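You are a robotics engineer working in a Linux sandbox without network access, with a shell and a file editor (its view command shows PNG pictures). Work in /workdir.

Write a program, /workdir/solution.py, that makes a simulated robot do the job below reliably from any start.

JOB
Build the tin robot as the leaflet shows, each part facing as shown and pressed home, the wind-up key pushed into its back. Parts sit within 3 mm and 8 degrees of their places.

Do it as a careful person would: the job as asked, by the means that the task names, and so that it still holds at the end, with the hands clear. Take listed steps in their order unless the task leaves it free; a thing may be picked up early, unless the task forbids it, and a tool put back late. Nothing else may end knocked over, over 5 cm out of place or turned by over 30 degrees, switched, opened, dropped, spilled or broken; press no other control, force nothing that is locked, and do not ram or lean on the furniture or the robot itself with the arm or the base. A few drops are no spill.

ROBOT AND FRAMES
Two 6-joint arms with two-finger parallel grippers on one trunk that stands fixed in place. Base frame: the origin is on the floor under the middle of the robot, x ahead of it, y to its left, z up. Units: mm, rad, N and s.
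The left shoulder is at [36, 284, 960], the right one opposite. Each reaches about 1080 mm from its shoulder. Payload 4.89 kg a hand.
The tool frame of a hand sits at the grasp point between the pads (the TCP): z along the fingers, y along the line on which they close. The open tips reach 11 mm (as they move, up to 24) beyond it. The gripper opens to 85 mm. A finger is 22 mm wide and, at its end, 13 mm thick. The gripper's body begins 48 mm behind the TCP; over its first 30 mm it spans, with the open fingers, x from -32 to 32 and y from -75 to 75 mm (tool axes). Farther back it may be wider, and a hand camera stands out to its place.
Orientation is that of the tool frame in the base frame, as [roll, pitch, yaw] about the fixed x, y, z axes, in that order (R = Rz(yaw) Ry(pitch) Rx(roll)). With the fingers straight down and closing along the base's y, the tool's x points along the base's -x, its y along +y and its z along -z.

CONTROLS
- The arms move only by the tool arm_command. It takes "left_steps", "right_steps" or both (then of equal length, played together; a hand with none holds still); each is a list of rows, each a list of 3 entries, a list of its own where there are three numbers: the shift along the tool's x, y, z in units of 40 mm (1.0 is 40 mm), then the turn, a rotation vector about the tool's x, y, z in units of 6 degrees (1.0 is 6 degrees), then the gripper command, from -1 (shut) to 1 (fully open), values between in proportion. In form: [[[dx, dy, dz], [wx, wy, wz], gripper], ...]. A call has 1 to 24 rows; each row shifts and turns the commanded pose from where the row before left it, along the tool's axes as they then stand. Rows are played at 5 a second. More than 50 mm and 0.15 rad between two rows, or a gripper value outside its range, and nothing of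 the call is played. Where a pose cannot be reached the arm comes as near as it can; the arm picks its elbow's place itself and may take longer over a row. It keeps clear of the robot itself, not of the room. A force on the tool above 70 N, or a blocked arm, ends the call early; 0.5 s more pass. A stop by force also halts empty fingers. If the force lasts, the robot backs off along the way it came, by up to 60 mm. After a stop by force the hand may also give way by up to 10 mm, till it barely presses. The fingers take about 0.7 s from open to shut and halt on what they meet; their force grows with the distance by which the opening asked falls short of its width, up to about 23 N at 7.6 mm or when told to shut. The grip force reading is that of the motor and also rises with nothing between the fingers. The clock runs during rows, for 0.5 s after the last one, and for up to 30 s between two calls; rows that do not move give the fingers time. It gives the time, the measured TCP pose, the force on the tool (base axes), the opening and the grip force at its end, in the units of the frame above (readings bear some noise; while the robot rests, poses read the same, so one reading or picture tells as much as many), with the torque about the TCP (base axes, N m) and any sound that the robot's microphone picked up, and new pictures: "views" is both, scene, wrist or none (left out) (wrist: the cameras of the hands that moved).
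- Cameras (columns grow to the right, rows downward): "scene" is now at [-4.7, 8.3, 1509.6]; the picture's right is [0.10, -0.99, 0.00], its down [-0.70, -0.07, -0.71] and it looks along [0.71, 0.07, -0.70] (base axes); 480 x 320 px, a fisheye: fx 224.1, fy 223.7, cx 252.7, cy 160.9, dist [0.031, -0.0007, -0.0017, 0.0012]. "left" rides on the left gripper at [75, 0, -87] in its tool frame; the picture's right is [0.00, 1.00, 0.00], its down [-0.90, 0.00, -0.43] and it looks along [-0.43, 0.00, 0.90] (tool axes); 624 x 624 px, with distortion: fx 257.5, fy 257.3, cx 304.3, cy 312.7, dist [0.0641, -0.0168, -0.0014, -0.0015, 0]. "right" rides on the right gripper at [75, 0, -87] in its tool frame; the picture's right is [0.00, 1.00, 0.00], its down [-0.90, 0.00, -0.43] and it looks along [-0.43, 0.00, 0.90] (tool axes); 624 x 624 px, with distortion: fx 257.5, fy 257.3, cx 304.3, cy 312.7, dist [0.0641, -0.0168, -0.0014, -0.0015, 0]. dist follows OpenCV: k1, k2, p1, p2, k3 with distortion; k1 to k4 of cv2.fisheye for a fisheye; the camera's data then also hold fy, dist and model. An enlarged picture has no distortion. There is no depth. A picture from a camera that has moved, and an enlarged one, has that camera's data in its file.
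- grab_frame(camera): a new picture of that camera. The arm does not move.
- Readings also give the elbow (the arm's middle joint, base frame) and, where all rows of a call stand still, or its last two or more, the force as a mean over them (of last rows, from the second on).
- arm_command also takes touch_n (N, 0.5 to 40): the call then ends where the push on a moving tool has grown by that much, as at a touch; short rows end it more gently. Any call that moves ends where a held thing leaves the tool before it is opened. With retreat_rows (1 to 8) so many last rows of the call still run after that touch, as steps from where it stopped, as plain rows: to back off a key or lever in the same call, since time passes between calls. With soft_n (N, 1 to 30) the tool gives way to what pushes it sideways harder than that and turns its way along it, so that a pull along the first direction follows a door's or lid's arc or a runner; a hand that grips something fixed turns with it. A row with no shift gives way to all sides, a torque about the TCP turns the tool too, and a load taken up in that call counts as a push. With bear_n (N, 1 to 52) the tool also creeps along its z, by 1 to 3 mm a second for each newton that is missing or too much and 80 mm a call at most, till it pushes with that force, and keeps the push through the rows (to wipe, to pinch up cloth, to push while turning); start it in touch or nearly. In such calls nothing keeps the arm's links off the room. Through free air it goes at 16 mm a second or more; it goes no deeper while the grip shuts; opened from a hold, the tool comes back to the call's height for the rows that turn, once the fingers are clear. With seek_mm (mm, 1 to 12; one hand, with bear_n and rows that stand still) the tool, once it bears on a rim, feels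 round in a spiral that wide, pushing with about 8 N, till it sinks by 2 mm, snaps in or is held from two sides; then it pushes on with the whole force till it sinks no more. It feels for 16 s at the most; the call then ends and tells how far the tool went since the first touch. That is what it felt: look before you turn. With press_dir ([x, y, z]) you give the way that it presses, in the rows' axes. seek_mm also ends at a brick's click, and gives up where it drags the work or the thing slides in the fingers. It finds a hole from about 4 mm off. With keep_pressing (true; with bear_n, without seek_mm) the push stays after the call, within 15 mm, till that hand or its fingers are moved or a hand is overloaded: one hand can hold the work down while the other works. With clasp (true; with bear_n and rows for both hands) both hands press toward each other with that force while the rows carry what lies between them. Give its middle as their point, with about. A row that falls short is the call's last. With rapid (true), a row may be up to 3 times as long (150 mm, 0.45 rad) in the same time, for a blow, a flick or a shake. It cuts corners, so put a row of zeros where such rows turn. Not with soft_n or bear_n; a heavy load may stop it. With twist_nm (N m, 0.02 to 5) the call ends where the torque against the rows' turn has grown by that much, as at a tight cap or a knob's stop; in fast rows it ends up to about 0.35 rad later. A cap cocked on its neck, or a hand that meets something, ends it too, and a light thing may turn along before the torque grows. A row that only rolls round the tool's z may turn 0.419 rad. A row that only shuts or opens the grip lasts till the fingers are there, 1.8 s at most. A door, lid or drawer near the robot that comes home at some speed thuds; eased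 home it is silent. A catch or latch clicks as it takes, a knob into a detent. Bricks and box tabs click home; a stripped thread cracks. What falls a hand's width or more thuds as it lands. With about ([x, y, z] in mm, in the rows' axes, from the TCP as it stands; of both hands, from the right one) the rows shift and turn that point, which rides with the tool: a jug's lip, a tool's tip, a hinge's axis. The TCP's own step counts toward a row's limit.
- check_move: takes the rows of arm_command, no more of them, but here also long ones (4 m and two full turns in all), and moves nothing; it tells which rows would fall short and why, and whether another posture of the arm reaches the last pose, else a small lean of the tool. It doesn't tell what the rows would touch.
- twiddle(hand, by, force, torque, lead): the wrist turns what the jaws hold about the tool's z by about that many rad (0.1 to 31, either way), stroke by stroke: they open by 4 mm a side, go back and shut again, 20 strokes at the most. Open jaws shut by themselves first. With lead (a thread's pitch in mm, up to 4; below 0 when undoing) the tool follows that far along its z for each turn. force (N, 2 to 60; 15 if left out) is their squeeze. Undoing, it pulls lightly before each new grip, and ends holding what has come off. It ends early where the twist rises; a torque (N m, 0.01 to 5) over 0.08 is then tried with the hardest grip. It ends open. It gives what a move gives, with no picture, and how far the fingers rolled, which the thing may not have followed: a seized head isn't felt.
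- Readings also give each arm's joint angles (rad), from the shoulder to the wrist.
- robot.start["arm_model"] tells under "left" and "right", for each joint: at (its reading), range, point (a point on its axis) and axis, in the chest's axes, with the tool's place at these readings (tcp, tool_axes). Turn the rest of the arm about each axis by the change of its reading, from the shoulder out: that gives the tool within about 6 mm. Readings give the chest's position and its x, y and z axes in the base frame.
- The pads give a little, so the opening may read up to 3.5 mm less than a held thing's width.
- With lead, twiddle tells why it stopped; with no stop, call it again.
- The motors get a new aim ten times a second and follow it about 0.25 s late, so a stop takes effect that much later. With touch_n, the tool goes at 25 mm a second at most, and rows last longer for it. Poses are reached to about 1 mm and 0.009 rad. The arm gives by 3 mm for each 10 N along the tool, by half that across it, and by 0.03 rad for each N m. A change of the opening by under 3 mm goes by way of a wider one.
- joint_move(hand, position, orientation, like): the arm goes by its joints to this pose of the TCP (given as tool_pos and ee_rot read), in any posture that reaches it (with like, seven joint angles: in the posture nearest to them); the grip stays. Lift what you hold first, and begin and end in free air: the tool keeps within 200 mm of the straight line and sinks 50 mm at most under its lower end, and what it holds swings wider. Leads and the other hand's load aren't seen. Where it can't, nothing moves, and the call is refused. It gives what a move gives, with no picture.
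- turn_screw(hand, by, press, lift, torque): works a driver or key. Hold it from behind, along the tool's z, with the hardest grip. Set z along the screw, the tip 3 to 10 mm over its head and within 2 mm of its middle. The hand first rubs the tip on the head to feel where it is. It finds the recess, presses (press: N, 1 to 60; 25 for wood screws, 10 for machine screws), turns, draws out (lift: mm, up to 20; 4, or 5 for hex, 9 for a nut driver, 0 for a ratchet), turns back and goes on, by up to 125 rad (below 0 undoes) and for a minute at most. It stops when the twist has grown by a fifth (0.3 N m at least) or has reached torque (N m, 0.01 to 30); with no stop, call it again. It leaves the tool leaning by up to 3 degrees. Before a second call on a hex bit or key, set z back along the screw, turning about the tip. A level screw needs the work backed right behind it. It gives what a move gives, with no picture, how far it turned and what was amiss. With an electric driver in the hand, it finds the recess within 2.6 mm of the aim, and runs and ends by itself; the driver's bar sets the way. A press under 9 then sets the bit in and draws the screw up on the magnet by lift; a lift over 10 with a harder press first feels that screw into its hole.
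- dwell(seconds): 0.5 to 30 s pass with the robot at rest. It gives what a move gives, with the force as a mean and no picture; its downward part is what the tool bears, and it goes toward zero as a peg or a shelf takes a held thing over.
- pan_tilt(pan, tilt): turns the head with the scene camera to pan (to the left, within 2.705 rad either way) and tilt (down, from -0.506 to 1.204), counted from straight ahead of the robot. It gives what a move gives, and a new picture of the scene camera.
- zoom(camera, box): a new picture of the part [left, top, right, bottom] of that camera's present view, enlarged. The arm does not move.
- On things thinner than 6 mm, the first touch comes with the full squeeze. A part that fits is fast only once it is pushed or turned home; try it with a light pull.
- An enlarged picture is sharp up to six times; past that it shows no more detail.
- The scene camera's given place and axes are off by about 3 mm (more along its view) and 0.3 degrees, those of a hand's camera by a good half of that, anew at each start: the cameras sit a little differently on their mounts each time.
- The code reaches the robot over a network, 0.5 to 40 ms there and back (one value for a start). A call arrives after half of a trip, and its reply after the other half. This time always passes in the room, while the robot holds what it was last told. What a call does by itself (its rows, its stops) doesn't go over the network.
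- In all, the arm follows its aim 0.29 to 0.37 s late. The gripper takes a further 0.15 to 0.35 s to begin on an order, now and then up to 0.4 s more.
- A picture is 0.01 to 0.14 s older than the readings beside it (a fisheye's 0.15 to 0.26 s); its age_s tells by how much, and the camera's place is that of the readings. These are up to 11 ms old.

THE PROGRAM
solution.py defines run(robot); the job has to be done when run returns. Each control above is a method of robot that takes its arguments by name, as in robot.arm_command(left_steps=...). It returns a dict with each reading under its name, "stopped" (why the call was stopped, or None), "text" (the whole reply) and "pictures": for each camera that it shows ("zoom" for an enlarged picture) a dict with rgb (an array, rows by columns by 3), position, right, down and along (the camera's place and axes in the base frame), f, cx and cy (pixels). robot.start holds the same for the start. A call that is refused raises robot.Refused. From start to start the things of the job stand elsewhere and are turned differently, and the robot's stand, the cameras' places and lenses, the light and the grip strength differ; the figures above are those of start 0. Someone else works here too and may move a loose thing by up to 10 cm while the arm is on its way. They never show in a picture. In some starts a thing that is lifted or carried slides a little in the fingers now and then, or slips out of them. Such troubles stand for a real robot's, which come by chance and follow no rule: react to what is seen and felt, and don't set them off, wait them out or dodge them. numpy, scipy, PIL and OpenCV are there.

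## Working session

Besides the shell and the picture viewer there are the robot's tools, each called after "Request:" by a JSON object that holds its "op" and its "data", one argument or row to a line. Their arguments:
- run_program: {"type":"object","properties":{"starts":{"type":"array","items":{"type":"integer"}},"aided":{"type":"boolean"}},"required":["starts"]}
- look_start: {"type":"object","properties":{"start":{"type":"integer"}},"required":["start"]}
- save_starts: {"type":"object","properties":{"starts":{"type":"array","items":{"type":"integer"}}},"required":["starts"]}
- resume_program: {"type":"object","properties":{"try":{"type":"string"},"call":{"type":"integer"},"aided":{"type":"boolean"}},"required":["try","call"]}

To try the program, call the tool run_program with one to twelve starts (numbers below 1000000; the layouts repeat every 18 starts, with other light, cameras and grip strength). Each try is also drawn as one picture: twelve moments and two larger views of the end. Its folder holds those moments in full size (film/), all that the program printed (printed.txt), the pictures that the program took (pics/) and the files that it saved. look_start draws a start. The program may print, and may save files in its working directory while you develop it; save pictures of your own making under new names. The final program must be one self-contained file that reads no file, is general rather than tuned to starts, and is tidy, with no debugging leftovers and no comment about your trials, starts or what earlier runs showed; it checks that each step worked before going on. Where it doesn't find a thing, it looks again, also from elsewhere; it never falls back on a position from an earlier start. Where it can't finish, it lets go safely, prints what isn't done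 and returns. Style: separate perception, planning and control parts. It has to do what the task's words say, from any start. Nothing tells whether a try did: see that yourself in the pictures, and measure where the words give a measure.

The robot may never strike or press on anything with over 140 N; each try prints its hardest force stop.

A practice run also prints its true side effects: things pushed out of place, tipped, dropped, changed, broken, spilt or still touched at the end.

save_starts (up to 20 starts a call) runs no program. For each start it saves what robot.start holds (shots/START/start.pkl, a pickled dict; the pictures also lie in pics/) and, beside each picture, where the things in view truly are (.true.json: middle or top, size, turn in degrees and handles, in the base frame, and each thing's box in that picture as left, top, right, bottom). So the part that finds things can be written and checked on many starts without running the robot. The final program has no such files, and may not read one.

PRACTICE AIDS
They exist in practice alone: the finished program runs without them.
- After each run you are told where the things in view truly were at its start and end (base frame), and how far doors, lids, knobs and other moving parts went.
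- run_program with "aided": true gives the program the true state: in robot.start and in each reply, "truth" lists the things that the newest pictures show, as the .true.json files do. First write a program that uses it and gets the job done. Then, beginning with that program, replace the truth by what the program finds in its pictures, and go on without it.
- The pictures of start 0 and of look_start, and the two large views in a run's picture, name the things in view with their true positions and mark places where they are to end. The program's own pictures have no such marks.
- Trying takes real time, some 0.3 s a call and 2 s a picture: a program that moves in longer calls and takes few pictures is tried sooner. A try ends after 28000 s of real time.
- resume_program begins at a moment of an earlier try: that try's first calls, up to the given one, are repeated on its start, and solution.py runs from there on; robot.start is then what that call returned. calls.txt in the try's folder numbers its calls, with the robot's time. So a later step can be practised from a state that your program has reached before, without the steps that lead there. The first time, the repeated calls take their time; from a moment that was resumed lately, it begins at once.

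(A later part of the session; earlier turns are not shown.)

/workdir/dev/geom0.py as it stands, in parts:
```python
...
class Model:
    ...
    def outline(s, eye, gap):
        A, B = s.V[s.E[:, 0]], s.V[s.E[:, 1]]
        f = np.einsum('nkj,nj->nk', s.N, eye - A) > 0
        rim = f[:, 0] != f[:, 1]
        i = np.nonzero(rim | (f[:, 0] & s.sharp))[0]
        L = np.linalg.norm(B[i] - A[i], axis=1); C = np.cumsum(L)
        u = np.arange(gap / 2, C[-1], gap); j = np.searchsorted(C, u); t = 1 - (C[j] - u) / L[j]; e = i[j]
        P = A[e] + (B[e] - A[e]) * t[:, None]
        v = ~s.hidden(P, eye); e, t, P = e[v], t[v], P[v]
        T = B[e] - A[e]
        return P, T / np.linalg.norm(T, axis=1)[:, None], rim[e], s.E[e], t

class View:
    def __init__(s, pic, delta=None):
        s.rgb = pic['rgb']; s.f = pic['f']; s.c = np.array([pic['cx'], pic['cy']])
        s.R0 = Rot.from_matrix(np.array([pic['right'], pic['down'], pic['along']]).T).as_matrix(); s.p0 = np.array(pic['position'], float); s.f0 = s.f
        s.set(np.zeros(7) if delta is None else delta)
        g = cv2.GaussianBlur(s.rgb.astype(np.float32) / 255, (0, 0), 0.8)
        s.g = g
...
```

View /tmp/a.png

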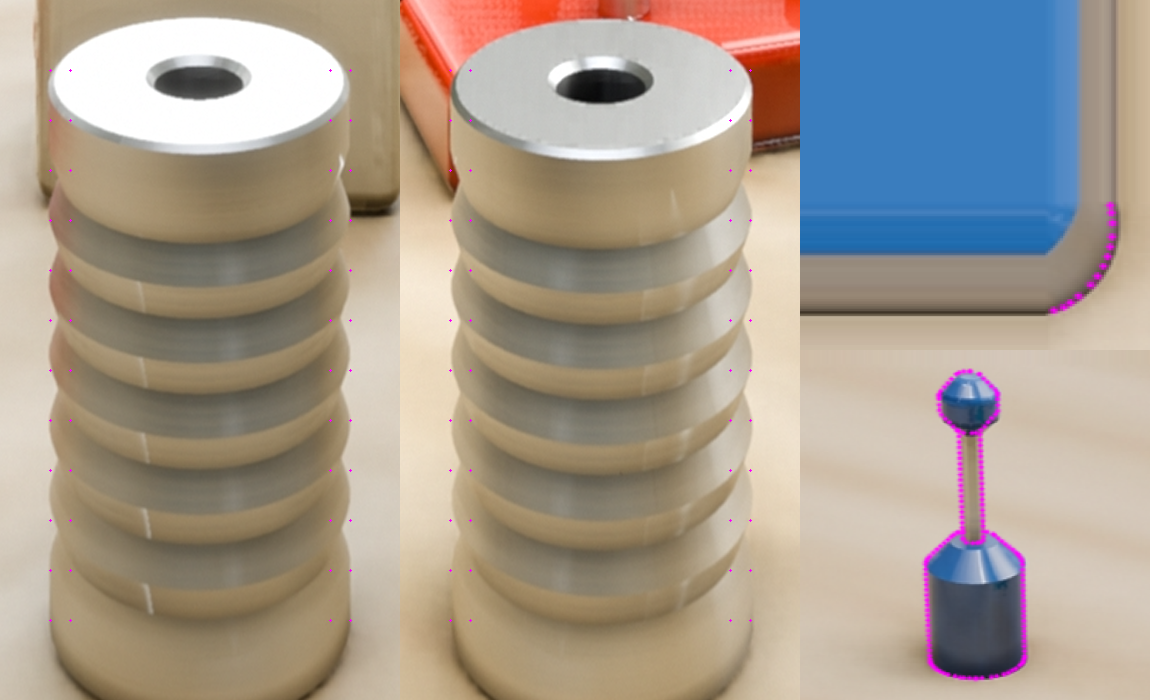

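```bash
mkdir -p /workdir/src; cd /workdir/src; cat > a_shapes.py <<'E'
"""Build the tin robot of the leaflet with two arms.

Sections: geometry and part shapes, perception, planning, control, and the job.
Lengths are in mm and angles in rad; poses are 4 x 4 matrices. In a part's own
frame z points up from its underside and its front faces -y.
"""
import itertools

import cv2
import numpy as np
from scipy.spatial import ConvexHull
from scipy.spatial.transform import Rotation

TABLE_Z = 740.0
HANDS = ('left', 'right')
inv = np.linalg.inv
norm = np.linalg.norm


# ----------------------------------------------------------------- geometry

def shift(x=0.0, y=0.0, z=0.0):
    pose = np.eye(4)
    pose[:3, 3] = x, y, z
    return pose


def turn(x=0.0, y=0.0, z=0.0):
    """The pose that turns by this rotation vector."""
    pose = np.eye(4)
    pose[:3, :3] = cv2.Rodrigues(np.array([x, y, z], float))[0]
    return pose


def apply(pose, points):
    return np.asarray(points, float) @ pose[:3, :3].T + pose[:3, 3]


def rotvec(matrix):
    return Rotation.from_matrix(matrix[:3, :3]).as_rotvec()


def yaw_of(pose):
    return np.arctan2(pose[1, 0], pose[0, 0])


def wrap(angle, period=2 * np.pi):
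    return (angle + period / 2) % period - period / 2


def on_table(x, y, yaw=0.0):
    return shift(x, y, TABLE_Z) @ turn(z=yaw)


def block(x, y, z, radius=0.0):
    """Corner points of a box whose edges may be rounded."""
    levels = 3 if radius >= 2 else 2
    ways = [d for d in itertools.product(range(levels), repeat=3) if max(d) == levels - 1]
    ways = np.array(ways if radius else [(1, 1, 1)], float)
    ways /= norm(ways, axis=1)[:, None]
    low, high = np.array([sorted(x), sorted(y), sorted(z)], float).T
    reach = (high - low) / 2 - radius + radius * ways
    return np.vstack([(low + high) / 2 + np.array(s) * reach for s in itertools.product((-1, 1), repeat=3)])


def lathe(profile, at=(0, 0, 0), axis='z', sides=24):
    """Points of a body of revolution with this (radius, height) profile."""
    angle = np.arange(sides) * 2 * np.pi / sides
    points = np.vstack([np.c_[r * np.cos(angle), r * np.sin(angle), np.full(sides, h)] for r, h in profile])
    return points[:, {'z': [0, 1, 2], 'y': [0, 2, 1], 'x': [2, 0, 1]}[axis]] + at


def pin(radius, foot, top, x=0.0, y=0.0, chamfer=1.0):
    return lathe([(radius, foot), (radius, top - chamfer), (radius - chamfer, top)], (x, y, 0), sides=20)


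def circle(radius, height, at=(0, 0, 0), axis='z', side=1):
    """A mark on a surface: its points and the way that the surface faces."""
    return lathe([(radius, height)], at, axis), side * np.eye(3)['xyz'.index(axis)]


class Shape:
    """A union of coloured convex solids, with circles marked on them."""

    def __init__(self, solids, marks=()):
        self.solids = solids
        self.points = np.vstack([points for _, points in solids])
        self.low, self.high = self.points.min(0), self.points.max(0)
        self.middle = (self.low + self.high) / 2
        self.radius = norm(self.points - self.middle, axis=1).max()
        self.hulls, ends, normals, faces = [], [], [], []
        for colour, points in solids:
            hull = ConvexHull(points)
            face, k = np.nonzero(hull.neighbors > np.arange(len(hull.neighbors))[:, None])
            pair = np.stack([hull.equations[face, :3], hull.equations[hull.neighbors[face, k], :3]], 1)
            bent = (pair[:, 0] * pair[:, 1]).sum(1) < 0.9999
            corners = np.c_[hull.simplices[face, (k + 1) % 3], hull.simplices[face, (k + 2) % 3]]
            ends.append(points[corners[bent]])
            normals.append(pair[bent])
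            centre = points.mean(0)
            self.hulls.append((centre, norm(points - centre, axis=1).max(), np.unique(hull.equations.round(4), axis=0)))
            faces += [(colour, points[s], e[:3]) for s, e in zip(hull.simplices, hull.equations)]
        solid_edges = sum(map(len, ends))
        for points, normal in marks:
            ends.append(np.stack([points, np.roll(points, 1, 0)], 1))
            normals.append(np.tile(normal, (len(points), 2, 1)))
        self.ends, self.normals = np.vstack(ends), np.vstack(normals)
        self.sharp = (self.normals[:, 0] * self.normals[:, 1]).sum(1) < 0.55
        self.sharp[solid_edges:] = True
        self._sample_skin(faces)

    def _sample_skin(self, faces, count=900):
        """Spread points evenly over the faces, each with its normal and colour."""
        colours, corners, normals = (np.array(column) for column in zip(*faces))
        area = np.cumsum(norm(np.cross(corners[:, 1] - corners[:, 0], corners[:, 2] - corners[:, 0]), axis=1))
        face = np.searchsorted(area, (np.arange(count) + 0.5) * area[-1] / count)
        blend = np.random.default_rng(0).dirichlet((1, 1, 1), count)
        self.skin = np.einsum('nk,nkj->nj', blend, corners[face])
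        self.skin_normal, self.skin_colour = normals[face], colours[face]

    def hides(self, points, eye, grow=-0.08):
        """Which points this shape, grown by so much, hides from the eye."""
        ray = eye - points
        length = norm(ray, axis=1)
        ray = ray / length[:, None]
        hidden = np.zeros(len(points), bool)

        def passing(centre, radius):
            offset = centre - points
            along = (offset * ray).sum(1)
            return ((offset ** 2).sum(1) - along ** 2 < (radius + 2 * max(grow, 0)) ** 2) & (along > -radius)

        if not passing(self.middle, self.radius).any():
            return hidden
        for centre, radius, planes in self.hulls:
            k = np.nonzero(~hidden & passing(centre, radius))[0]
            if len(k):
                slope = ray[k] @ planes[:, :3].T
                slope[np.abs(slope) < 1e-9] = 1e-9
                cross = -(points[k] @ planes[:, :3].T + planes[:, 3] - grow) / slope
                enter = np.where(slope < 0, cross, 0).max(1).clip(0)
                hidden[k] = enter < np.minimum(np.where(slope > 0, cross, 1e9).min(1), length[k])
        return hidden

    def outline(self, eye, gap):
        """Visible edge points so far apart, their directions, and which lie on a contour."""
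        facing = np.einsum('nkj,nj->nk', self.normals, eye - self.ends[:, 0]) > 0
        contour = facing[:, 0] != facing[:, 1]
        edge = np.nonzero(contour | (facing[:, 0] & self.sharp))[0]
        way = self.ends[edge, 1] - self.ends[edge, 0]
        length = norm(way, axis=1)
        total = np.cumsum(length)
        station = np.arange(gap / 2, total[-1], gap)
        k = np.searchsorted(total, station)
        direction = way[k] / length[k, None]
        points = self.ends[edge[k], 1] - direction * (total[k] - station)[:, None]
        seen = ~self.hides(points, eye)
        return points[seen], direction[seen], contour[edge[k]][seen]

    def surface(self, eye):
        """Visible surface points, their colours, and how squarely they face the eye."""
        ray = eye - self.skin
        facing = (ray * self.skin_normal).sum(1) / norm(ray, axis=1)
        k = np.nonzero(facing > 0.2)[0]
        k = k[~self.hides(self.skin[k] + 0.1 * self.skin_normal[k], eye)]
        return self.skin[k], self.skin_colour[k], facing[k]


# -------------------------------------------------------------- part shapes

SIDES = (-1, 1)


def feet_shape():
    solids = []
    for s in SIDES:
        solids += [('red', block((s * 3.3, s * 40.6), (-37.5, 37.5), (0, 15.9), 2)),
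                   ('steel', pin(3.95, 15.9, 82, s * 22, 6.2)),
                   ('steel', pin(3.9, 15.9, 22.9, s * 22, -25))]
    return Shape(solids)


def leg_shape():
    solids = [('steel', lathe([(15, 0), (15, 6), (13, 9.5)])),
              ('steel', lathe([(13, 44.5), (15, 48), (15, 53.5), (14.5, 54)]))]
    solids += [('steel', lathe([(13, z - 3.5), (15, z), (13, z + 3.5)])) for z in range(13, 42, 7)]
    return Shape(solids, [circle(5.1, 54)])


def hip_shape():
    solids = [('black', block((-38.9, 38.9), (-26.9, 26.9), (0, 15.8), 1.9)),
              ('yellow', block((-11.1, 11.1), (-30.1, -26), (2, 14.5), 0.8))]
    for s in SIDES:
        solids += [('black', block((s * 20.8, s * 31.7), (-21.5, 21.5), (14, 24), 1.2)),
                   ('black', block((-23, 23), (s * 15, s * 21.5), (14, 24), 1.2))]
    return Shape(solids)


def motor_shape():
    drum = [(x, s * y, z) for x in (-12.7, 12.7) for s in SIDES for y, z in ((5.2, 44), (3.1, 45.6), (0.1, 46.3))]
    solids = [('brass', block((-19.9, 19.9), (-13.9, 13.9), (0, 44))), ('black', np.array(drum))]
    return Shape(solids, [circle(3.55, s * 13.9, (0, 0, 30.2), 'y', s) for s in SIDES])


def chest_shape():
    solids = [('steel', block((-27.3, 27.3), (-31.5, -25), (10, 12)))]
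    for s in SIDES:
        solids += [('green', block((-35, 35), (s * 25, s * 22.3), (0, 62))),
                   ('green', block((s * 35, s * 32.3), (-22.3, 22.3), (0, 62))),
                   ('steel', block((s * 24.6, s * 27.3), (-29, -25), (12, 35.5))),
                   ('steel', block((s * 20.8, s * 27.3), (-31.5, -29), (12, 35.5)))]
    return Shape(solids, [circle(r, 25.4, (0, 0, 30), 'y') for r in (7.1, 4.2)])


def panel_shape():
    solids = [('cream', block((-24, 24), (-3.1, 0), (0, 42))),
              ('cream', block((-20.1, 20.1), (-13.6, -1), (0, 42.1), 1.5))]
    solids += [('black', lathe([(7, -14.1), (7, -13)], (s * 9.5, 0, 30), 'y')) for s in SIDES]
    solids += [(colour, lathe([(3.15, -14.6), (3.15, -13)], (x, 0, 11), 'y', 12))
               for x, colour in ((-11, 'red'), (0, 'yellow'), (11, 'green'))]
    return Shape(solids)


def key_shape():
    solids = [('brass', lathe([(8, 0), (8, 18)], (0, 0, 7), 'y', 6)),
              ('steel', lathe([(1.9, -34), (2.9, -33), (2.9, 0)], (0, 0, 7), 'y', 16))]
    solids += [('brass', lathe([(9.9, 5), (9.9, 9)], (s * 9.5, 25, 0))) for s in SIDES]
    return Shape(solids, [circle(4.45, 7 + 2 * up, (s * 9.5, 25, 0), side=up) for s in SIDES for up in SIDES])


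def yoke_shape():
    arrow = [(x, y, z) for z in (29, 30.2) for x, y in ((0, -24), (-8.2, -16.7), (8.2, -16.7))]
    solids = [('black', block((-38.6, 38.6), (-24.9, 24.9), (22.3, 30), 0.8)),
              ('steel', block((-5.2, 5.2), (-5.2, 5.2), (28, 50.6), 1)),
              ('yellow', block((-11.1, 11.1), (-25.2, -24), (22.9, 29.6))),
              ('yellow', np.array(arrow))]
    for s in SIDES:
        solids += [('black', block((s * 36, s * 39), (-13.8, 13.8), (0, 23))),
                   ('black', block((s * 36, s * 64.1), (-13.8, 13.8), (0, 5), 0.5)),
                   ('steel', block((s * 48.6, s * 56.2), (-3.8, 3.8), (3, 15), 1))]
    return Shape(solids)


def arm_shape():
    around = np.arange(8) * np.pi / 4
    reach = 11.1 + 2.75 * np.cos(around)
    claw = [np.c_[reach * np.sin(a), reach * np.cos(a) - 54.8, 8.1 + 2.75 * np.sin(around)]
            for a in np.linspace(-2.42, 2.42, 9)]
    solids = [('green', block((-10.9, 10.9), (-13.9, 13.9), (0, 24), 3.8)),
              ('steel', lathe([(7.8, -13.9), (7.8, -43.2)], (0, 0, 8.1), 'y', 16))]
    return Shape(solids + [('red', np.vstack(claw[k:k + 2])) for k in range(8)])


def head_shape():
    solids = [('cream', block((-25.9, 25.9), (-19.8, 19.8), (0, 36), 3.7)), ('steel', pin(4, 36, 42.9))]
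    for s in SIDES:
        solids += [('steel', pin(2.55, 36, 42.9, s * 18.6, 0, 0.8)),
                   ('red', lathe([(6.7, s * 25), (6.7, s * 26.7), (6, s * 27.4)], (0, 0, 18.1), 'x')),
                   ('black', lathe([(6.9, -19), (6.9, -20)], (s * 11, 0, 22.5), 'y')),
                   ('yellow', lathe([(3.6, -19), (3.6, -21)], (s * 11, 0, 22.5), 'y', 12))]
    return Shape(solids)


def aerial_shape():
    return Shape([('blue', lathe([(6, 0), (6, 13), (2.7, 16.3)])),
                  ('steel', lathe([(1.3, 16.3), (1.3, 32)], sides=10)),
                  ('blue', lathe([(1.5, 30.5), (3.55, 32.9), (3.55, 34.9), (1.5, 37.2)], sides=16))])


SHAPES = {
    'feet': feet_shape(), 'leg': leg_shape(), 'hip': hip_shape(), 'motor': motor_shape(),
    'chest': chest_shape(), 'panel': panel_shape(), 'key': key_shape(), 'yoke': yoke_shape(),
    'arm': arm_shape(), 'head': head_shape(), 'aerial': aerial_shape(),
    'lamp': Shape([('yellow', lathe([(8.95, 0), (8.95, 8.6), (7.65, 12), (3.7, 13.6)]))]),
    'beacon': Shape([('orange', lathe([(9.9, 0), (9.9, 10.4), (8.25, 15.3), (4.65, 18.7)]))]),
    'collar': Shape([('red', lathe([(14.05, 0), (14.05, 9)], sides=32))], [circle(8.4, 9), circle(8.4, 0, side=-1)]),
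}
ROUND = ('lamp', 'leg', 'collar', 'beacon', 'aerial')


def fingertip(width):
    """How far the fingertips reach beyond the TCP at this opening."""
    return float(np.interp(width, (0, 10, 25, 40, 56, 71, 85), (24, 24.3, 23.7, 22.5, 19.9, 16, 10.7)))


def hand_blocks(width):
    """The hand as boxes (x, y and z ranges) in the tool frame."""
    tip, half = fingertip(width), width / 2
    blocks = [((-32, 32), (-75, 75), (-100, -48)), ((-39, 39), (-39, 39), (-290, -95)),
              ((-58, 0), (-18, 18), (-124, -82)), ((30, 102), (-17, 17), (-128, -81))]
    for s in SIDES:
        blocks += [((-11, 11), (s * half, s * (half + 13)), (tip - 40, tip)),
                   ((-15, 15), (s * (half + 1), s * min(half + 33, 75)), (tip - 58, tip - 38)),
                   ((-19, 19), (s * 52, s * 76), (-50, -33)),
                   ((-19, 19), (s * min(half, 10), s * (half + 14)), (-50, tip - 45))]
    return blocks


class Thing:
    """A part of some kind at some pose."""

    def __init__(self, kind, pose):
        self.kind, self.pose = kind, pose

    @property
    def shape(self):
        return SHAPES[self.kind]

    @property
    def middle(self):
        return apply(self.pose, self.shape.middle)
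E
cat > b_fit.py <<'E'


# --------------------------------------------------------------- perception

CAMERA_IN_TOOL = shift(75, 0, -87) @ turn(y=-0.4457) @ turn(z=np.pi / 2)
RESTING = (50, 50, 0.01, 1e-4, 1e-4, 1.0)


def mounted(error):
    """The pose by which a camera is off, from its shift, turn and focal error."""
    return shift(*error[:3]) @ turn(*error[3:6])


class View:
    """An enlarged (pinhole) picture with the camera that took it."""

    def __init__(self, picture, error, tool=None, width=85.0):
        self.rgb, self.tool, self.width = picture['rgb'], tool, width
        self.centre = np.array([picture['cx'], picture['cy']], float)
        self.given = shift(*picture['position'])
        axes = np.array([picture['right'], picture['down'], picture['along']]).T
        self.given[:3, :3] = Rotation.from_matrix(axes).as_matrix()
        self.given_focal = picture['f']
        self.smooth = cv2.GaussianBlur(self.rgb.astype(np.float32) / 255, (0, 0), 0.8)
        self.correct(error)

    def correct(self, error):
        self.pose = self.given @ mounted(error)
        self.eye = self.pose[:3, 3]
        self.focal = self.given_focal * (1 + error[6])

    def local(self, points):
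        return (points - self.eye) @ self.pose[:3, :3]

    def project(self, points):
        local = self.local(points)
        return local[..., :2] / local[..., 2:].clip(1) * self.focal + self.centre

    def scale(self, point):
        """Pixels per mm at this point."""
        return self.focal / max(self.local(point)[2], 1)

    def inside(self, pixels, margin=3):
        return ((pixels >= margin) & (pixels < len(self.rgb) - margin)).all(-1)

    def onto(self, pixels, height=TABLE_Z):
        """Where the rays of these pixels meet a level plane."""
        flat = (np.asarray(pixels, float) - self.centre) / self.focal
        rays = np.concatenate([flat, np.ones_like(flat[..., :1])], -1) @ self.pose[:3, :3].T
        return self.eye + rays * (height - self.eye[2]) / np.minimum(rays[..., 2:], -1e-3)

    def unhidden(self, points, blockers):
        """Which points are in the picture and hidden neither by the fingers nor by a blocker."""
        seen = self.inside(self.project(points))
        covers = [(b.shape, b.pose, -0.08) for b in blockers]
        if self.tool is not None:
            covers.append((finger_shape(round(self.width)), self.tool, 0.6))
        for shape, pose, grow in covers:
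            back = inv(pose)
            if seen.any():
                seen[seen] = ~shape.hides(apply(back, points[seen]), apply(back, self.eye), grow)
        return seen

    def edge_profiles(self, pixels, normals, half):
        """Edge strength along each normal, from -half to half pixels."""
        steps = np.arange(-half - 1, half + 2)[:, None]
        sideways = np.c_[-normals[:, 1], normals[:, 0]]
        colour = 0
        for offset in (-2, 0, 2):
            line = ((pixels + offset * sideways)[:, None] + normals[:, None] * steps).astype(np.float32)
            colour = colour + cv2.remap(self.smooth, line, None, cv2.INTER_LINEAR, borderMode=cv2.BORDER_REPLICATE)
        return norm(colour[:, 2:] - colour[:, :-2], axis=2) / 3


FINGER_SHAPES = {}


def finger_shape(width):
    if width not in FINGER_SHAPES:
        blocks = [((-20, 20), (-24, 24), (-100, -48))] + hand_blocks(width)[4:]
        FINGER_SHAPES[width] = Shape([('black', block(*b)) for b in blocks])
    return FINGER_SHAPES[width]


def visible_edges(things, view, blockers, gap):
    """Edge points of the things in the base frame, their directions and their weights."""
    found = []
    for thing in things:
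        points, direction, contour = thing.shape.outline(apply(inv(thing.pose), view.eye), gap)
        points = apply(thing.pose, points)
        seen = view.unhidden(points, [t for t in (*things, *blockers) if t is not thing])
        weight = np.where(contour, 1.0, 0.4) * np.where(points[:, 2] < TABLE_Z + 1, 0.3, 1.0)
        found.append((points[seen], direction[seen] @ thing.pose[:3, :3].T, weight[seen]))
    return [np.concatenate(column) for column in zip(*found)]


def edge_offsets(view, points, direction, reach):
    """Pixels, normals, offsets (px) to the picture's edges within reach (px), and their strengths."""
    pixels = view.project(points)
    tangent = view.project(points + 0.1 * direction) - pixels
    normals = np.c_[-tangent[:, 1], tangent[:, 0]] / (norm(tangent, axis=1)[:, None] + 1e-9)
    half = int(3 * reach) + 2
    profile = view.edge_profiles(pixels, normals, half) ** 2
    peaks = (profile / (profile.max(1, keepdims=True) + 0.03 ** 2)) ** 2
    steps = np.arange(-half, half + 1)
    near = peaks * np.exp(-steps ** 2 / 2 / reach ** 2)
    offset = near @ steps / (near.sum(1) + 1e-9)
    peak = peaks * np.exp(-(steps - offset[:, None]) ** 2 / 2 / max(reach / 2, 1.2) ** 2)
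    offset = peak @ steps / (peak.sum(1) + 1e-9)
    return pixels, normals, offset, near.sum(1) / (near.sum(1) + 0.3)


def edge_equations(view, points, direction, weight, reach_mm):
    """Edge offsets (mm), their weights, and their slopes by a point's shift and by the camera's error."""
    scale = view.scale(points.mean(0))
    reach = max(reach_mm * scale, 1.0)
    pixels, normals, offset, strength = edge_offsets(view, points, direction, reach)
    local = view.local(points)
    slope = np.c_[normals, -(normals * local[:, :2]).sum(1) / local[:, 2]] * view.focal / local[:, 2:] / scale
    by_camera = np.c_[-slope, -np.cross(local, slope), (normals * (pixels - view.centre)).sum(1) / scale]
    weight = weight * strength / (1 + (offset / reach) ** 2)
    return offset / scale, weight, slope @ view.pose[:3, :3].T, by_camera


def fit(things, views, slack, frame=None, blockers=(), reach=1.5, gap=1.0):
    """Move the things together onto their edges in the views.

    slack is how far they may shift and turn along the axes of frame. Returns the
    share of their visible edges that the pictures confirm.
    """
    frame = shift(*things[0].pose[:3, 3]) if frame is None else frame
    stiffness = np.diag(1 / np.square(slack))
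    total, confirmed = np.zeros(6), 0.0
    stages = [r for r in (4.0, 2.5, 1.5, 0.9, 0.5, 0.25) if r <= reach]
    for stage in stages:
        edges = [(view, *visible_edges(things, view, blockers, gap)) for view in views]
        edges = [e for e in edges if len(e[1]) > 5]
        if not edges:
            return 0.0
        moved = np.eye(4)
        for _ in range(3):
            matrix, pull, matched, possible = stiffness.copy(), -stiffness @ total, 0.0, 0.0
            for view, points, direction, weight in edges:
                points = apply(moved, points)
                offset, used, slope, _ = edge_equations(view, points, direction, weight, stage)
                rows = np.c_[slope @ frame[:3, :3], np.cross(points - frame[:3, 3], slope) @ frame[:3, :3]]
                weighted = rows.T * used * gap / 0.3 ** 2
                matrix += weighted @ rows
                pull += weighted @ offset
                matched, possible = matched + used.sum(), possible + weight.sum()
            step = np.linalg.solve(matrix, pull)
            total += step
            moved = frame @ shift(*step[:3]) @ turn(*step[3:]) @ inv(frame) @ moved
            confirmed = matched / possible
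        for thing in things:
            thing.pose = moved @ thing.pose
    return confirmed


def calibrate(things, views, blockers):
    """A hand camera's mounting and focal error, from several views of things at rest."""
    error = np.zeros(7)
    stiffness = np.r_[1 / np.square([3, 3, 3, 0.01, 0.01, 0.01, 0.01]), np.tile([0.01, 0.01, 1.0], len(things))]
    for stage in (4.0, 2.5, 1.5, 0.9, 0.5, 0.25):
        edges = [(k, view, *visible_edges([thing], view, [b for b in blockers if b is not thing], 1.5))
                 for k, thing in enumerate(things) for view in views]
        first = [thing.pose for thing in things]
        for _ in range(3):
            matrix, pull = np.diag(stiffness), np.zeros(len(stiffness))
            pull[:7] = -stiffness[:7] * error
            for k, view, points, direction, weight in edges:
                if len(points) > 5:
                    points = apply(things[k].pose @ inv(first[k]), points)
                    offset, used, slope, by_camera = edge_equations(view, points, direction, weight, stage)
                    rows = np.c_[by_camera, slope[:, :2], np.cross(points - things[k].pose[:3, 3], slope)[:, 2]]
                    index = np.r_[0:7, 7 + 3 * k:10 + 3 * k]
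                    matrix[np.ix_(index, index)] += (rows.T * used / 0.3 ** 2) @ rows
                    pull[index] += (rows.T * used / 0.3 ** 2) @ offset
            step = np.linalg.solve(matrix, pull)
            error = error + step[:7]
            for view in views:
                view.correct(error)
            for thing, (x, y, yaw) in zip(things, step[7:].reshape(-1, 3)):
                thing.pose = shift(x, y) @ thing.pose @ turn(z=yaw)
    return error
E
cat > d_plan.py <<'E'


# ----------------------------------------------------------------- planning

DOWN = np.diag([-1.0, 1.0, -1.0, 1.0])
MIRROR = np.diag([1.0, -1.0, 1.0, 1.0])
SHOULDER = np.array([60.0, 420.0, 960.0])
JOINT_RANGE = np.array([[-2.9, 2.9], [-1.6, 1.9], [0.2, 2.75], [-1.08, 4.7], [0.3, 2.84], [-2.98, 2.98]])


def tool_at(point, yaw=0.0, tilt=0.0):
    """A tool pose, fingers down. The camera looks toward yaw; tilt swings the fingers that way."""
    return shift(*point) @ turn(z=yaw) @ turn(y=-tilt) @ DOWN


def viewpoint(target, yaw, elevation, distance):
    """The tool pose whose camera looks at the target, toward yaw and down by elevation."""
    tool = tool_at((0, 0, 0), yaw, np.pi / 2 - 0.4457 - elevation)
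    return shift(*(target - apply(tool @ CAMERA_IN_TOOL, (0, 0, distance)))) @ tool


def solve_arm(hand, tool):
    """Joint angles (elbow up) and the boxes of wrist and forearm; None beyond reach."""
    if hand == 'right':
        tool = MIRROR @ tool @ MIRROR
    x, z = tool[:3, 0], tool[:3, 2]
    wrist = tool[:3, 3] - 242.1 * z - SHOULDER
    if np.hypot(*wrist[:2]) < 200:
        return None
    heading = np.arctan2(wrist[1], wrist[0]) + np.arcsin(134 / np.hypot(*wrist[:2]))
    out, side = np.array([[np.cos(heading), np.sin(heading), 0], [-np.sin(heading), np.cos(heading), 0]])
    axis = np.array([-z[2] * side[1], z[2] * side[0], z[0] * side[1] - z[1] * side[0]])
    bend = np.arctan2(norm(axis), -z @ side)
    axis /= norm(axis) + 1e-9
    knuckle = wrist - 100 * axis
    cosine = ((knuckle @ out) ** 2 + knuckle[2] ** 2 - 425 ** 2 - 392 ** 2) / (2 * 425 * 392)
    if abs(cosine) > 1:
        return None
    elbow = np.arccos(cosine)
    lift = np.arctan2(knuckle @ out, knuckle[2]) - np.arctan2(392 * np.sin(elbow), 425 + 392 * cosine)
    roll = np.arctan2(-tool[:3, 1] @ axis, -x @ axis)
    joints = np.array([-heading, lift, elbow, lift + elbow + np.arctan2(axis[2], axis @ out), bend, roll])
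    if (joints < JOINT_RANGE[:, 0]).any() or (joints > JOINT_RANGE[:, 1]).any():
        return None
    forearm = np.sin(lift + elbow) * out + (0, 0, np.cos(lift + elbow))
    across = np.cos(lift + elbow) * out - (0, 0, np.sin(lift + elbow))
    third = axis[2] * out - (0, 0, axis @ out)
    centres = SHOULDER + np.array([wrist - 55 * axis, knuckle + 60 * side, knuckle + 127 * side - 196 * forearm])
    axes = np.array([[axis, side, third], [axis, side, third], [forearm, side, across]])
    halves = np.array([[100, 41, 41], [42, 125, 42], [235, 50, 50]], float)
    flip = (1, -1, 1) if hand == 'right' else 1
    return joints, Boxes(centres * flip, axes * flip, halves)


class Boxes:
    """Oriented boxes: centres, axes (as rows) and half sizes."""

    def __init__(self, centres, axes, halves):
        self.centres, self.axes, self.halves = centres, axes, halves

    @classmethod
    def of(cls, blocks):
        spans = np.sort(np.array(blocks, float).reshape(-1, 3, 2), axis=2)
        return cls(spans.mean(2), np.tile(np.eye(3), (len(spans), 1, 1)), np.diff(spans)[..., 0] / 2)

    @classmethod
    def join(cls, groups):
        groups = [cls.of([]), *groups]
        return cls(*(np.concatenate([getattr(g, name) for g in groups]) for name in ('centres', 'axes', 'halves')))

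    def at(self, pose):
        return Boxes(apply(pose, self.centres), self.axes @ pose[:3, :3].T, self.halves)

    def gap(self, other, enough=40.0):
        """The clearance to other boxes by separating axes, up to enough."""
        own = np.einsum('nk,nkj->nj', self.halves, np.abs(self.axes))
        theirs = np.einsum('nk,nkj->nj', other.halves, np.abs(other.axes))
        apart = other.centres - self.centres[:, None]
        i, j = np.nonzero((np.abs(apart) - own[:, None] - theirs).max(2) < enough)
        if not len(i):
            return enough
        a, b = self.axes[i], other.axes[j]
        crossed = np.cross(a[:, :, None], b[:, None]).reshape(-1, 9, 3)
        size = norm(crossed, axis=2, keepdims=True)
        ways = np.concatenate([a, b, np.where(size > 0.05, crossed / (size + 1e-9), a[:, :1])], 1)
        gaps = np.abs(np.einsum('nwj,nj->nw', ways, apart[i, j]))
        gaps -= np.einsum('nwk,nk->nw', np.abs(ways @ a.transpose(0, 2, 1)), self.halves[i])
        gaps -= np.einsum('nwk,nk->nw', np.abs(ways @ b.transpose(0, 2, 1)), other.halves[j])
        return min(enough, gaps.max(1).min())


def rough_boxes(kind):
    """A few boxes around a part, in its own frame."""
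    shape = SHAPES[kind]
    groups = {'feet': [(0, 3), (1,), (4,), (2,), (5,)], 'yoke': [(0,), (1,), (5, 8), (6, 9)], 'arm': [(0,), range(1, 10)],
              'key': [(0,), (1,), (2, 3)], 'chest': [(1, 5), (0, 4, 8)], 'head': [(0, 3, 4, 7), (1, 2, 6)],
              'aerial': [(0,), (1, 2)], 'hip': [(0, 1), (2, 4)]}.get(kind, [range(len(shape.solids))])
    clouds = [np.vstack([shape.solids[k][1] for k in group]) for group in groups]
    return Boxes.of([np.c_[cloud.min(0), cloud.max(0)] for cloud in clouds])


PART_BOXES = {kind: rough_boxes(kind) for kind in SHAPES}
TABLE_BOX = Boxes.of([((400, 1600), (-1500, 1500), (TABLE_Z - 300, TABLE_Z))])


def boxes_of(things):
    return Boxes.join([PART_BOXES[thing.kind].at(thing.pose) for thing in things])


def lean_and_yaw(tool):
    """A tool's orientation as a turn about the vertical followed by a lean."""
    z = tool[:3, 2]
    lean = np.array([z[1], -z[0], 0]) * np.arccos(np.clip(-z[2], -1, 1)) / (np.hypot(z[0], z[1]) + 1e-9)
    return lean, yaw_of(turn(*-lean) @ tool @ DOWN)


def between(start, end, step=45.0, angle=0.14, laps=0):
    """Poses on the straight way from start (left out) to end; laps adds full turns of yaw."""
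    (lean_a, yaw_a), (lean_b, yaw_b) = lean_and_yaw(start), lean_and_yaw(end)
    spin = wrap(yaw_b - yaw_a) + 2 * np.pi * laps
    way = end[:3, 3] - start[:3, 3]
    count = int(max(norm(way) / step, np.hypot(spin, norm(lean_b - lean_a)) * 1.05 / angle)) + 1
    return [shift(*start[:3, 3] + s * way) @ turn(*lean_a + s * (lean_b - lean_a)) @ turn(z=yaw_a + s * spin) @ DOWN
            for s in np.arange(1, count + 1) / count]


def routes(hand, start, end):
    """Ways from start to end, the plainest first: straight, over the top, or by way of open air."""
    def raised(tool, height):
        rise = max(height - tool[2, 3], 0)
        back = -tool[:3, 2] if tool[2, 2] < -0.7 else np.array([0, 0, 1.0])
        return shift(*back * rise / back[2]) @ tool

    stops = [[]] + [[raised(start, z), raised(end, z)] for z in (860, 900, 950, 1000, 1050, 1100)]
    sign = 1 if hand == 'left' else -1
    for z in (900, 1000, 1060):
        for x, y in ((640, 300), (560, 120), (760, 330), (520, 0)):
            stops.append([raised(start, z), tool_at((x, sign * y, z + 30)), raised(end, z)])
    for via in stops:
        path, corners = [], [start, *via, end]
        for a, b in zip(corners, corners[1:]):
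            if np.abs(a - b).max() > 1e-3:
                rolls = [solve_arm(hand, pose) for pose in (a, b)]
                laps = 0
                if all(rolls):
                    roll = (rolls[1][0][5] - rolls[0][0][5]) * sign
                    spin = wrap(lean_and_yaw(b)[1] - lean_and_yaw(a)[1])
                    laps = round((roll - spin) / (2 * np.pi))
                path += between(a, b, laps=laps)
        yield path or [end]


def clearance(hand, tool, carried, obstacles, enough=40.0):
    """Least gap of the arm and of what it carries (boxes in the tool frame); None beyond reach."""
    solved = solve_arm(hand, tool)
    return solved and Boxes.join([solved[1], carried.at(tool)]).gap(obstacles, enough)


def find_route(hand, start, end, carried, obstacles, margin=14.0):
    """A path on which the arm keeps its margin, or as much of it as it has near the ends."""
    ends = [(pose[:3, 3], clearance(hand, pose, carried, obstacles) or 0.0) for pose in (start, end)]
    if not solve_arm(hand, end):
        return None
    for path in routes(hand, start, end):
        roll, before = None, start
        for pose in path:
            solved = solve_arm(hand, pose)
            if not solved or (roll is not None and abs(solved[0][5] - roll) > 1):
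                break
            roll = solved[0][5]
            tests = between(before, pose, step=18.0, angle=0.16)
            needs = [min(margin, *(gap - 1 + 0.03 * norm(t[:3, 3] - p) for p, gap in ends)) for t in tests]
            if solved[1].gap(obstacles) < needs[-1] or \
                    any(carried.at(t).gap(obstacles, margin) < need for t, need in zip(tests, needs)):
                break
            before = pose
        else:
            return path
    return None
E
cat > e_control.py <<'E'


# ------------------------------------------------------------------ control

class Trouble(Exception):
    """A step did not go as planned."""


class Hand:
    """One arm with its gripper and camera."""

    def __init__(self, body, name):
        self.body, self.name = body, name
        self.lens = body.robot.start['pictures'][name]
        self.error = np.zeros(7)
        self.asked = 85.0

    def reading(self, name):
        return self.body.state[f'{self.name}_{name}']

    @property
    def tool(self):
        pose = shift(*self.reading('tool_pos'))
        pose[:3, :3] = Rotation.from_euler('xyz', self.reading('ee_rot')).as_matrix()
        return pose

    @property
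    def width(self):
        return self.reading('grip_width')

    def rows(self, path):
        rows, before = [], self.tool
        for pose in path:
            step = inv(before) @ pose
            rows.append([(step[:3, 3] / 40).tolist(), (rotvec(step) / np.radians(6)).tolist(), self.asked / 42.5 - 1])
            before = pose
        return rows

    def play(self, path, **options):
        """Follow a path; returns why the arm stopped early, or None."""
        while path:
            stopped = self.body.command({self.name: self.rows(path[:24])}, **options)
            if stopped:
                return stopped
            path = path[24:]
        return None

    def glide(self, target, step=12.0, **options):
        """Go straight to a pose; a compliant call lands more exactly than a plain one."""
        return self.play(between(self.tool, target, step), **{'soft_n': 30, **options})

    def settle(self, target, within=0.5, tries=3):
        for _ in range(tries):
            off = inv(target) @ self.tool
            if norm(off[:3, 3]) < within and norm(rotvec(off)) < 0.008:
                break
            self.glide(target)

    def fingers(self, width, pause=1):
        self.asked = float(np.clip(width, 0, 85))
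        self.play([self.tool] * pause)

    def bear(self, force, rows=5, **options):
        """Press along the tool's z; returns the reply's text."""
        self.play([self.tool] * rows, bear_n=force, **options)
        return self.body.state['text']

    def look(self, point, radius):
        """An enlarged picture of the ball around a point."""
        tool = self.tool
        local = apply(inv(tool @ CAMERA_IN_TOOL), point)
        flat = local[:2] / local[2]
        k1, k2 = self.lens['dist'][:2]
        bent = flat * (1 + k1 * (flat @ flat) + k2 * (flat @ flat) ** 2)
        size = len(self.lens['rgb'])
        half = int(np.clip(radius / local[2] * self.lens['f'] * np.sqrt(1 + flat @ flat), size / 12, size / 2 - 1))
        u, v = np.clip(bent * self.lens['f'] + (self.lens['cx'], self.lens['cy']), half, size - half).astype(int).tolist()
        reply = self.body.robot.zoom(camera=self.name, box=[u - half, v - half, u + half, v + half])
        view = View(reply['pictures']['zoom'], self.error, tool, self.width)
        return view


class Body:
    """The robot with its latest readings."""

    def __init__(self, robot):
        self.robot, self.state = robot, robot.start
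        self.hands = {name: Hand(self, name) for name in HANDS}

    def command(self, rows, **options):
        self.state = self.robot.arm_command(**{name + '_steps': r for name, r in rows.items()}, **options)
        return self.state['stopped']

    def rest(self, seconds=0.5):
        self.state = self.robot.dwell(seconds=seconds)
E
cd ..; cat > build.sh <<'E'
#!/bin/bash
# build.sh [extra dev file]: concatenates src into solution.py
cd /workdir; cat src/[a-z]_*.py > dev/core.py; cat dev/core.py "$@" > solution.py
E
chmod +x build.sh; ./build.sh; cd dev; python3 -c "
import time; t=time.time()
from core import *
print(time.time()-t)
np.set_printoptions(precision=3,suppress=True)
print(CAMERA_IN_TOOL)
T=shift(760.1, -57.4, 1019.1); T[:3,:3]=Rotation.from_euler('xyz',[3.13, 1.299, 3.131]).as_matrix()
print(solve_arm('right',T)[0],[0.431, 0.724, 1.676, 3.672, 1.983, 0.126])
for h in HANDS:
  for y in(0,.5): print(h,y,solve_arm(h,tool_at((620,184,1088),y))[0])
j,b=solve_arm('left',tool_at((620.1,184.4,1088.1))); print(b.centres)
t=time.time(); r=find_route('left',tool_at((620,184,800),-2.5),tool_at((700,400,800),2.5),Boxes.of(hand_blocks(40)),TABLE_BOX); print(len(r),time.time()-t)
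"
```

```text
0.8609442710876465
[[  0.     -0.902  -0.431  75.   ]
 [  1.      0.      0.      0.   ]
 [  0.     -0.431   0.902 -87.   ]
 [  0.      0.      0.      1.   ]]
[0.431 0.725 1.676 3.675 1.984 0.126] [0.431, 0.724, 1.676, 3.672, 1.983, 0.126]
left 0 [0.177 0.245 1.434 1.679 1.571 0.177]
left 0.5 [0.177 0.245 1.434 1.679 1.571 0.677]
right 0 [0.66  0.914 0.37  1.285 1.571 0.66 ]
right 0.5 [0.66  0.914 0.37  1.285 1.571 0.16 ]
[[ 565.948  194.02  1330.2  ]
 [ 532.136  260.966 1330.2  ]
 [ 351.995  361.017 1351.272]]
38 0.02034306526184082
```

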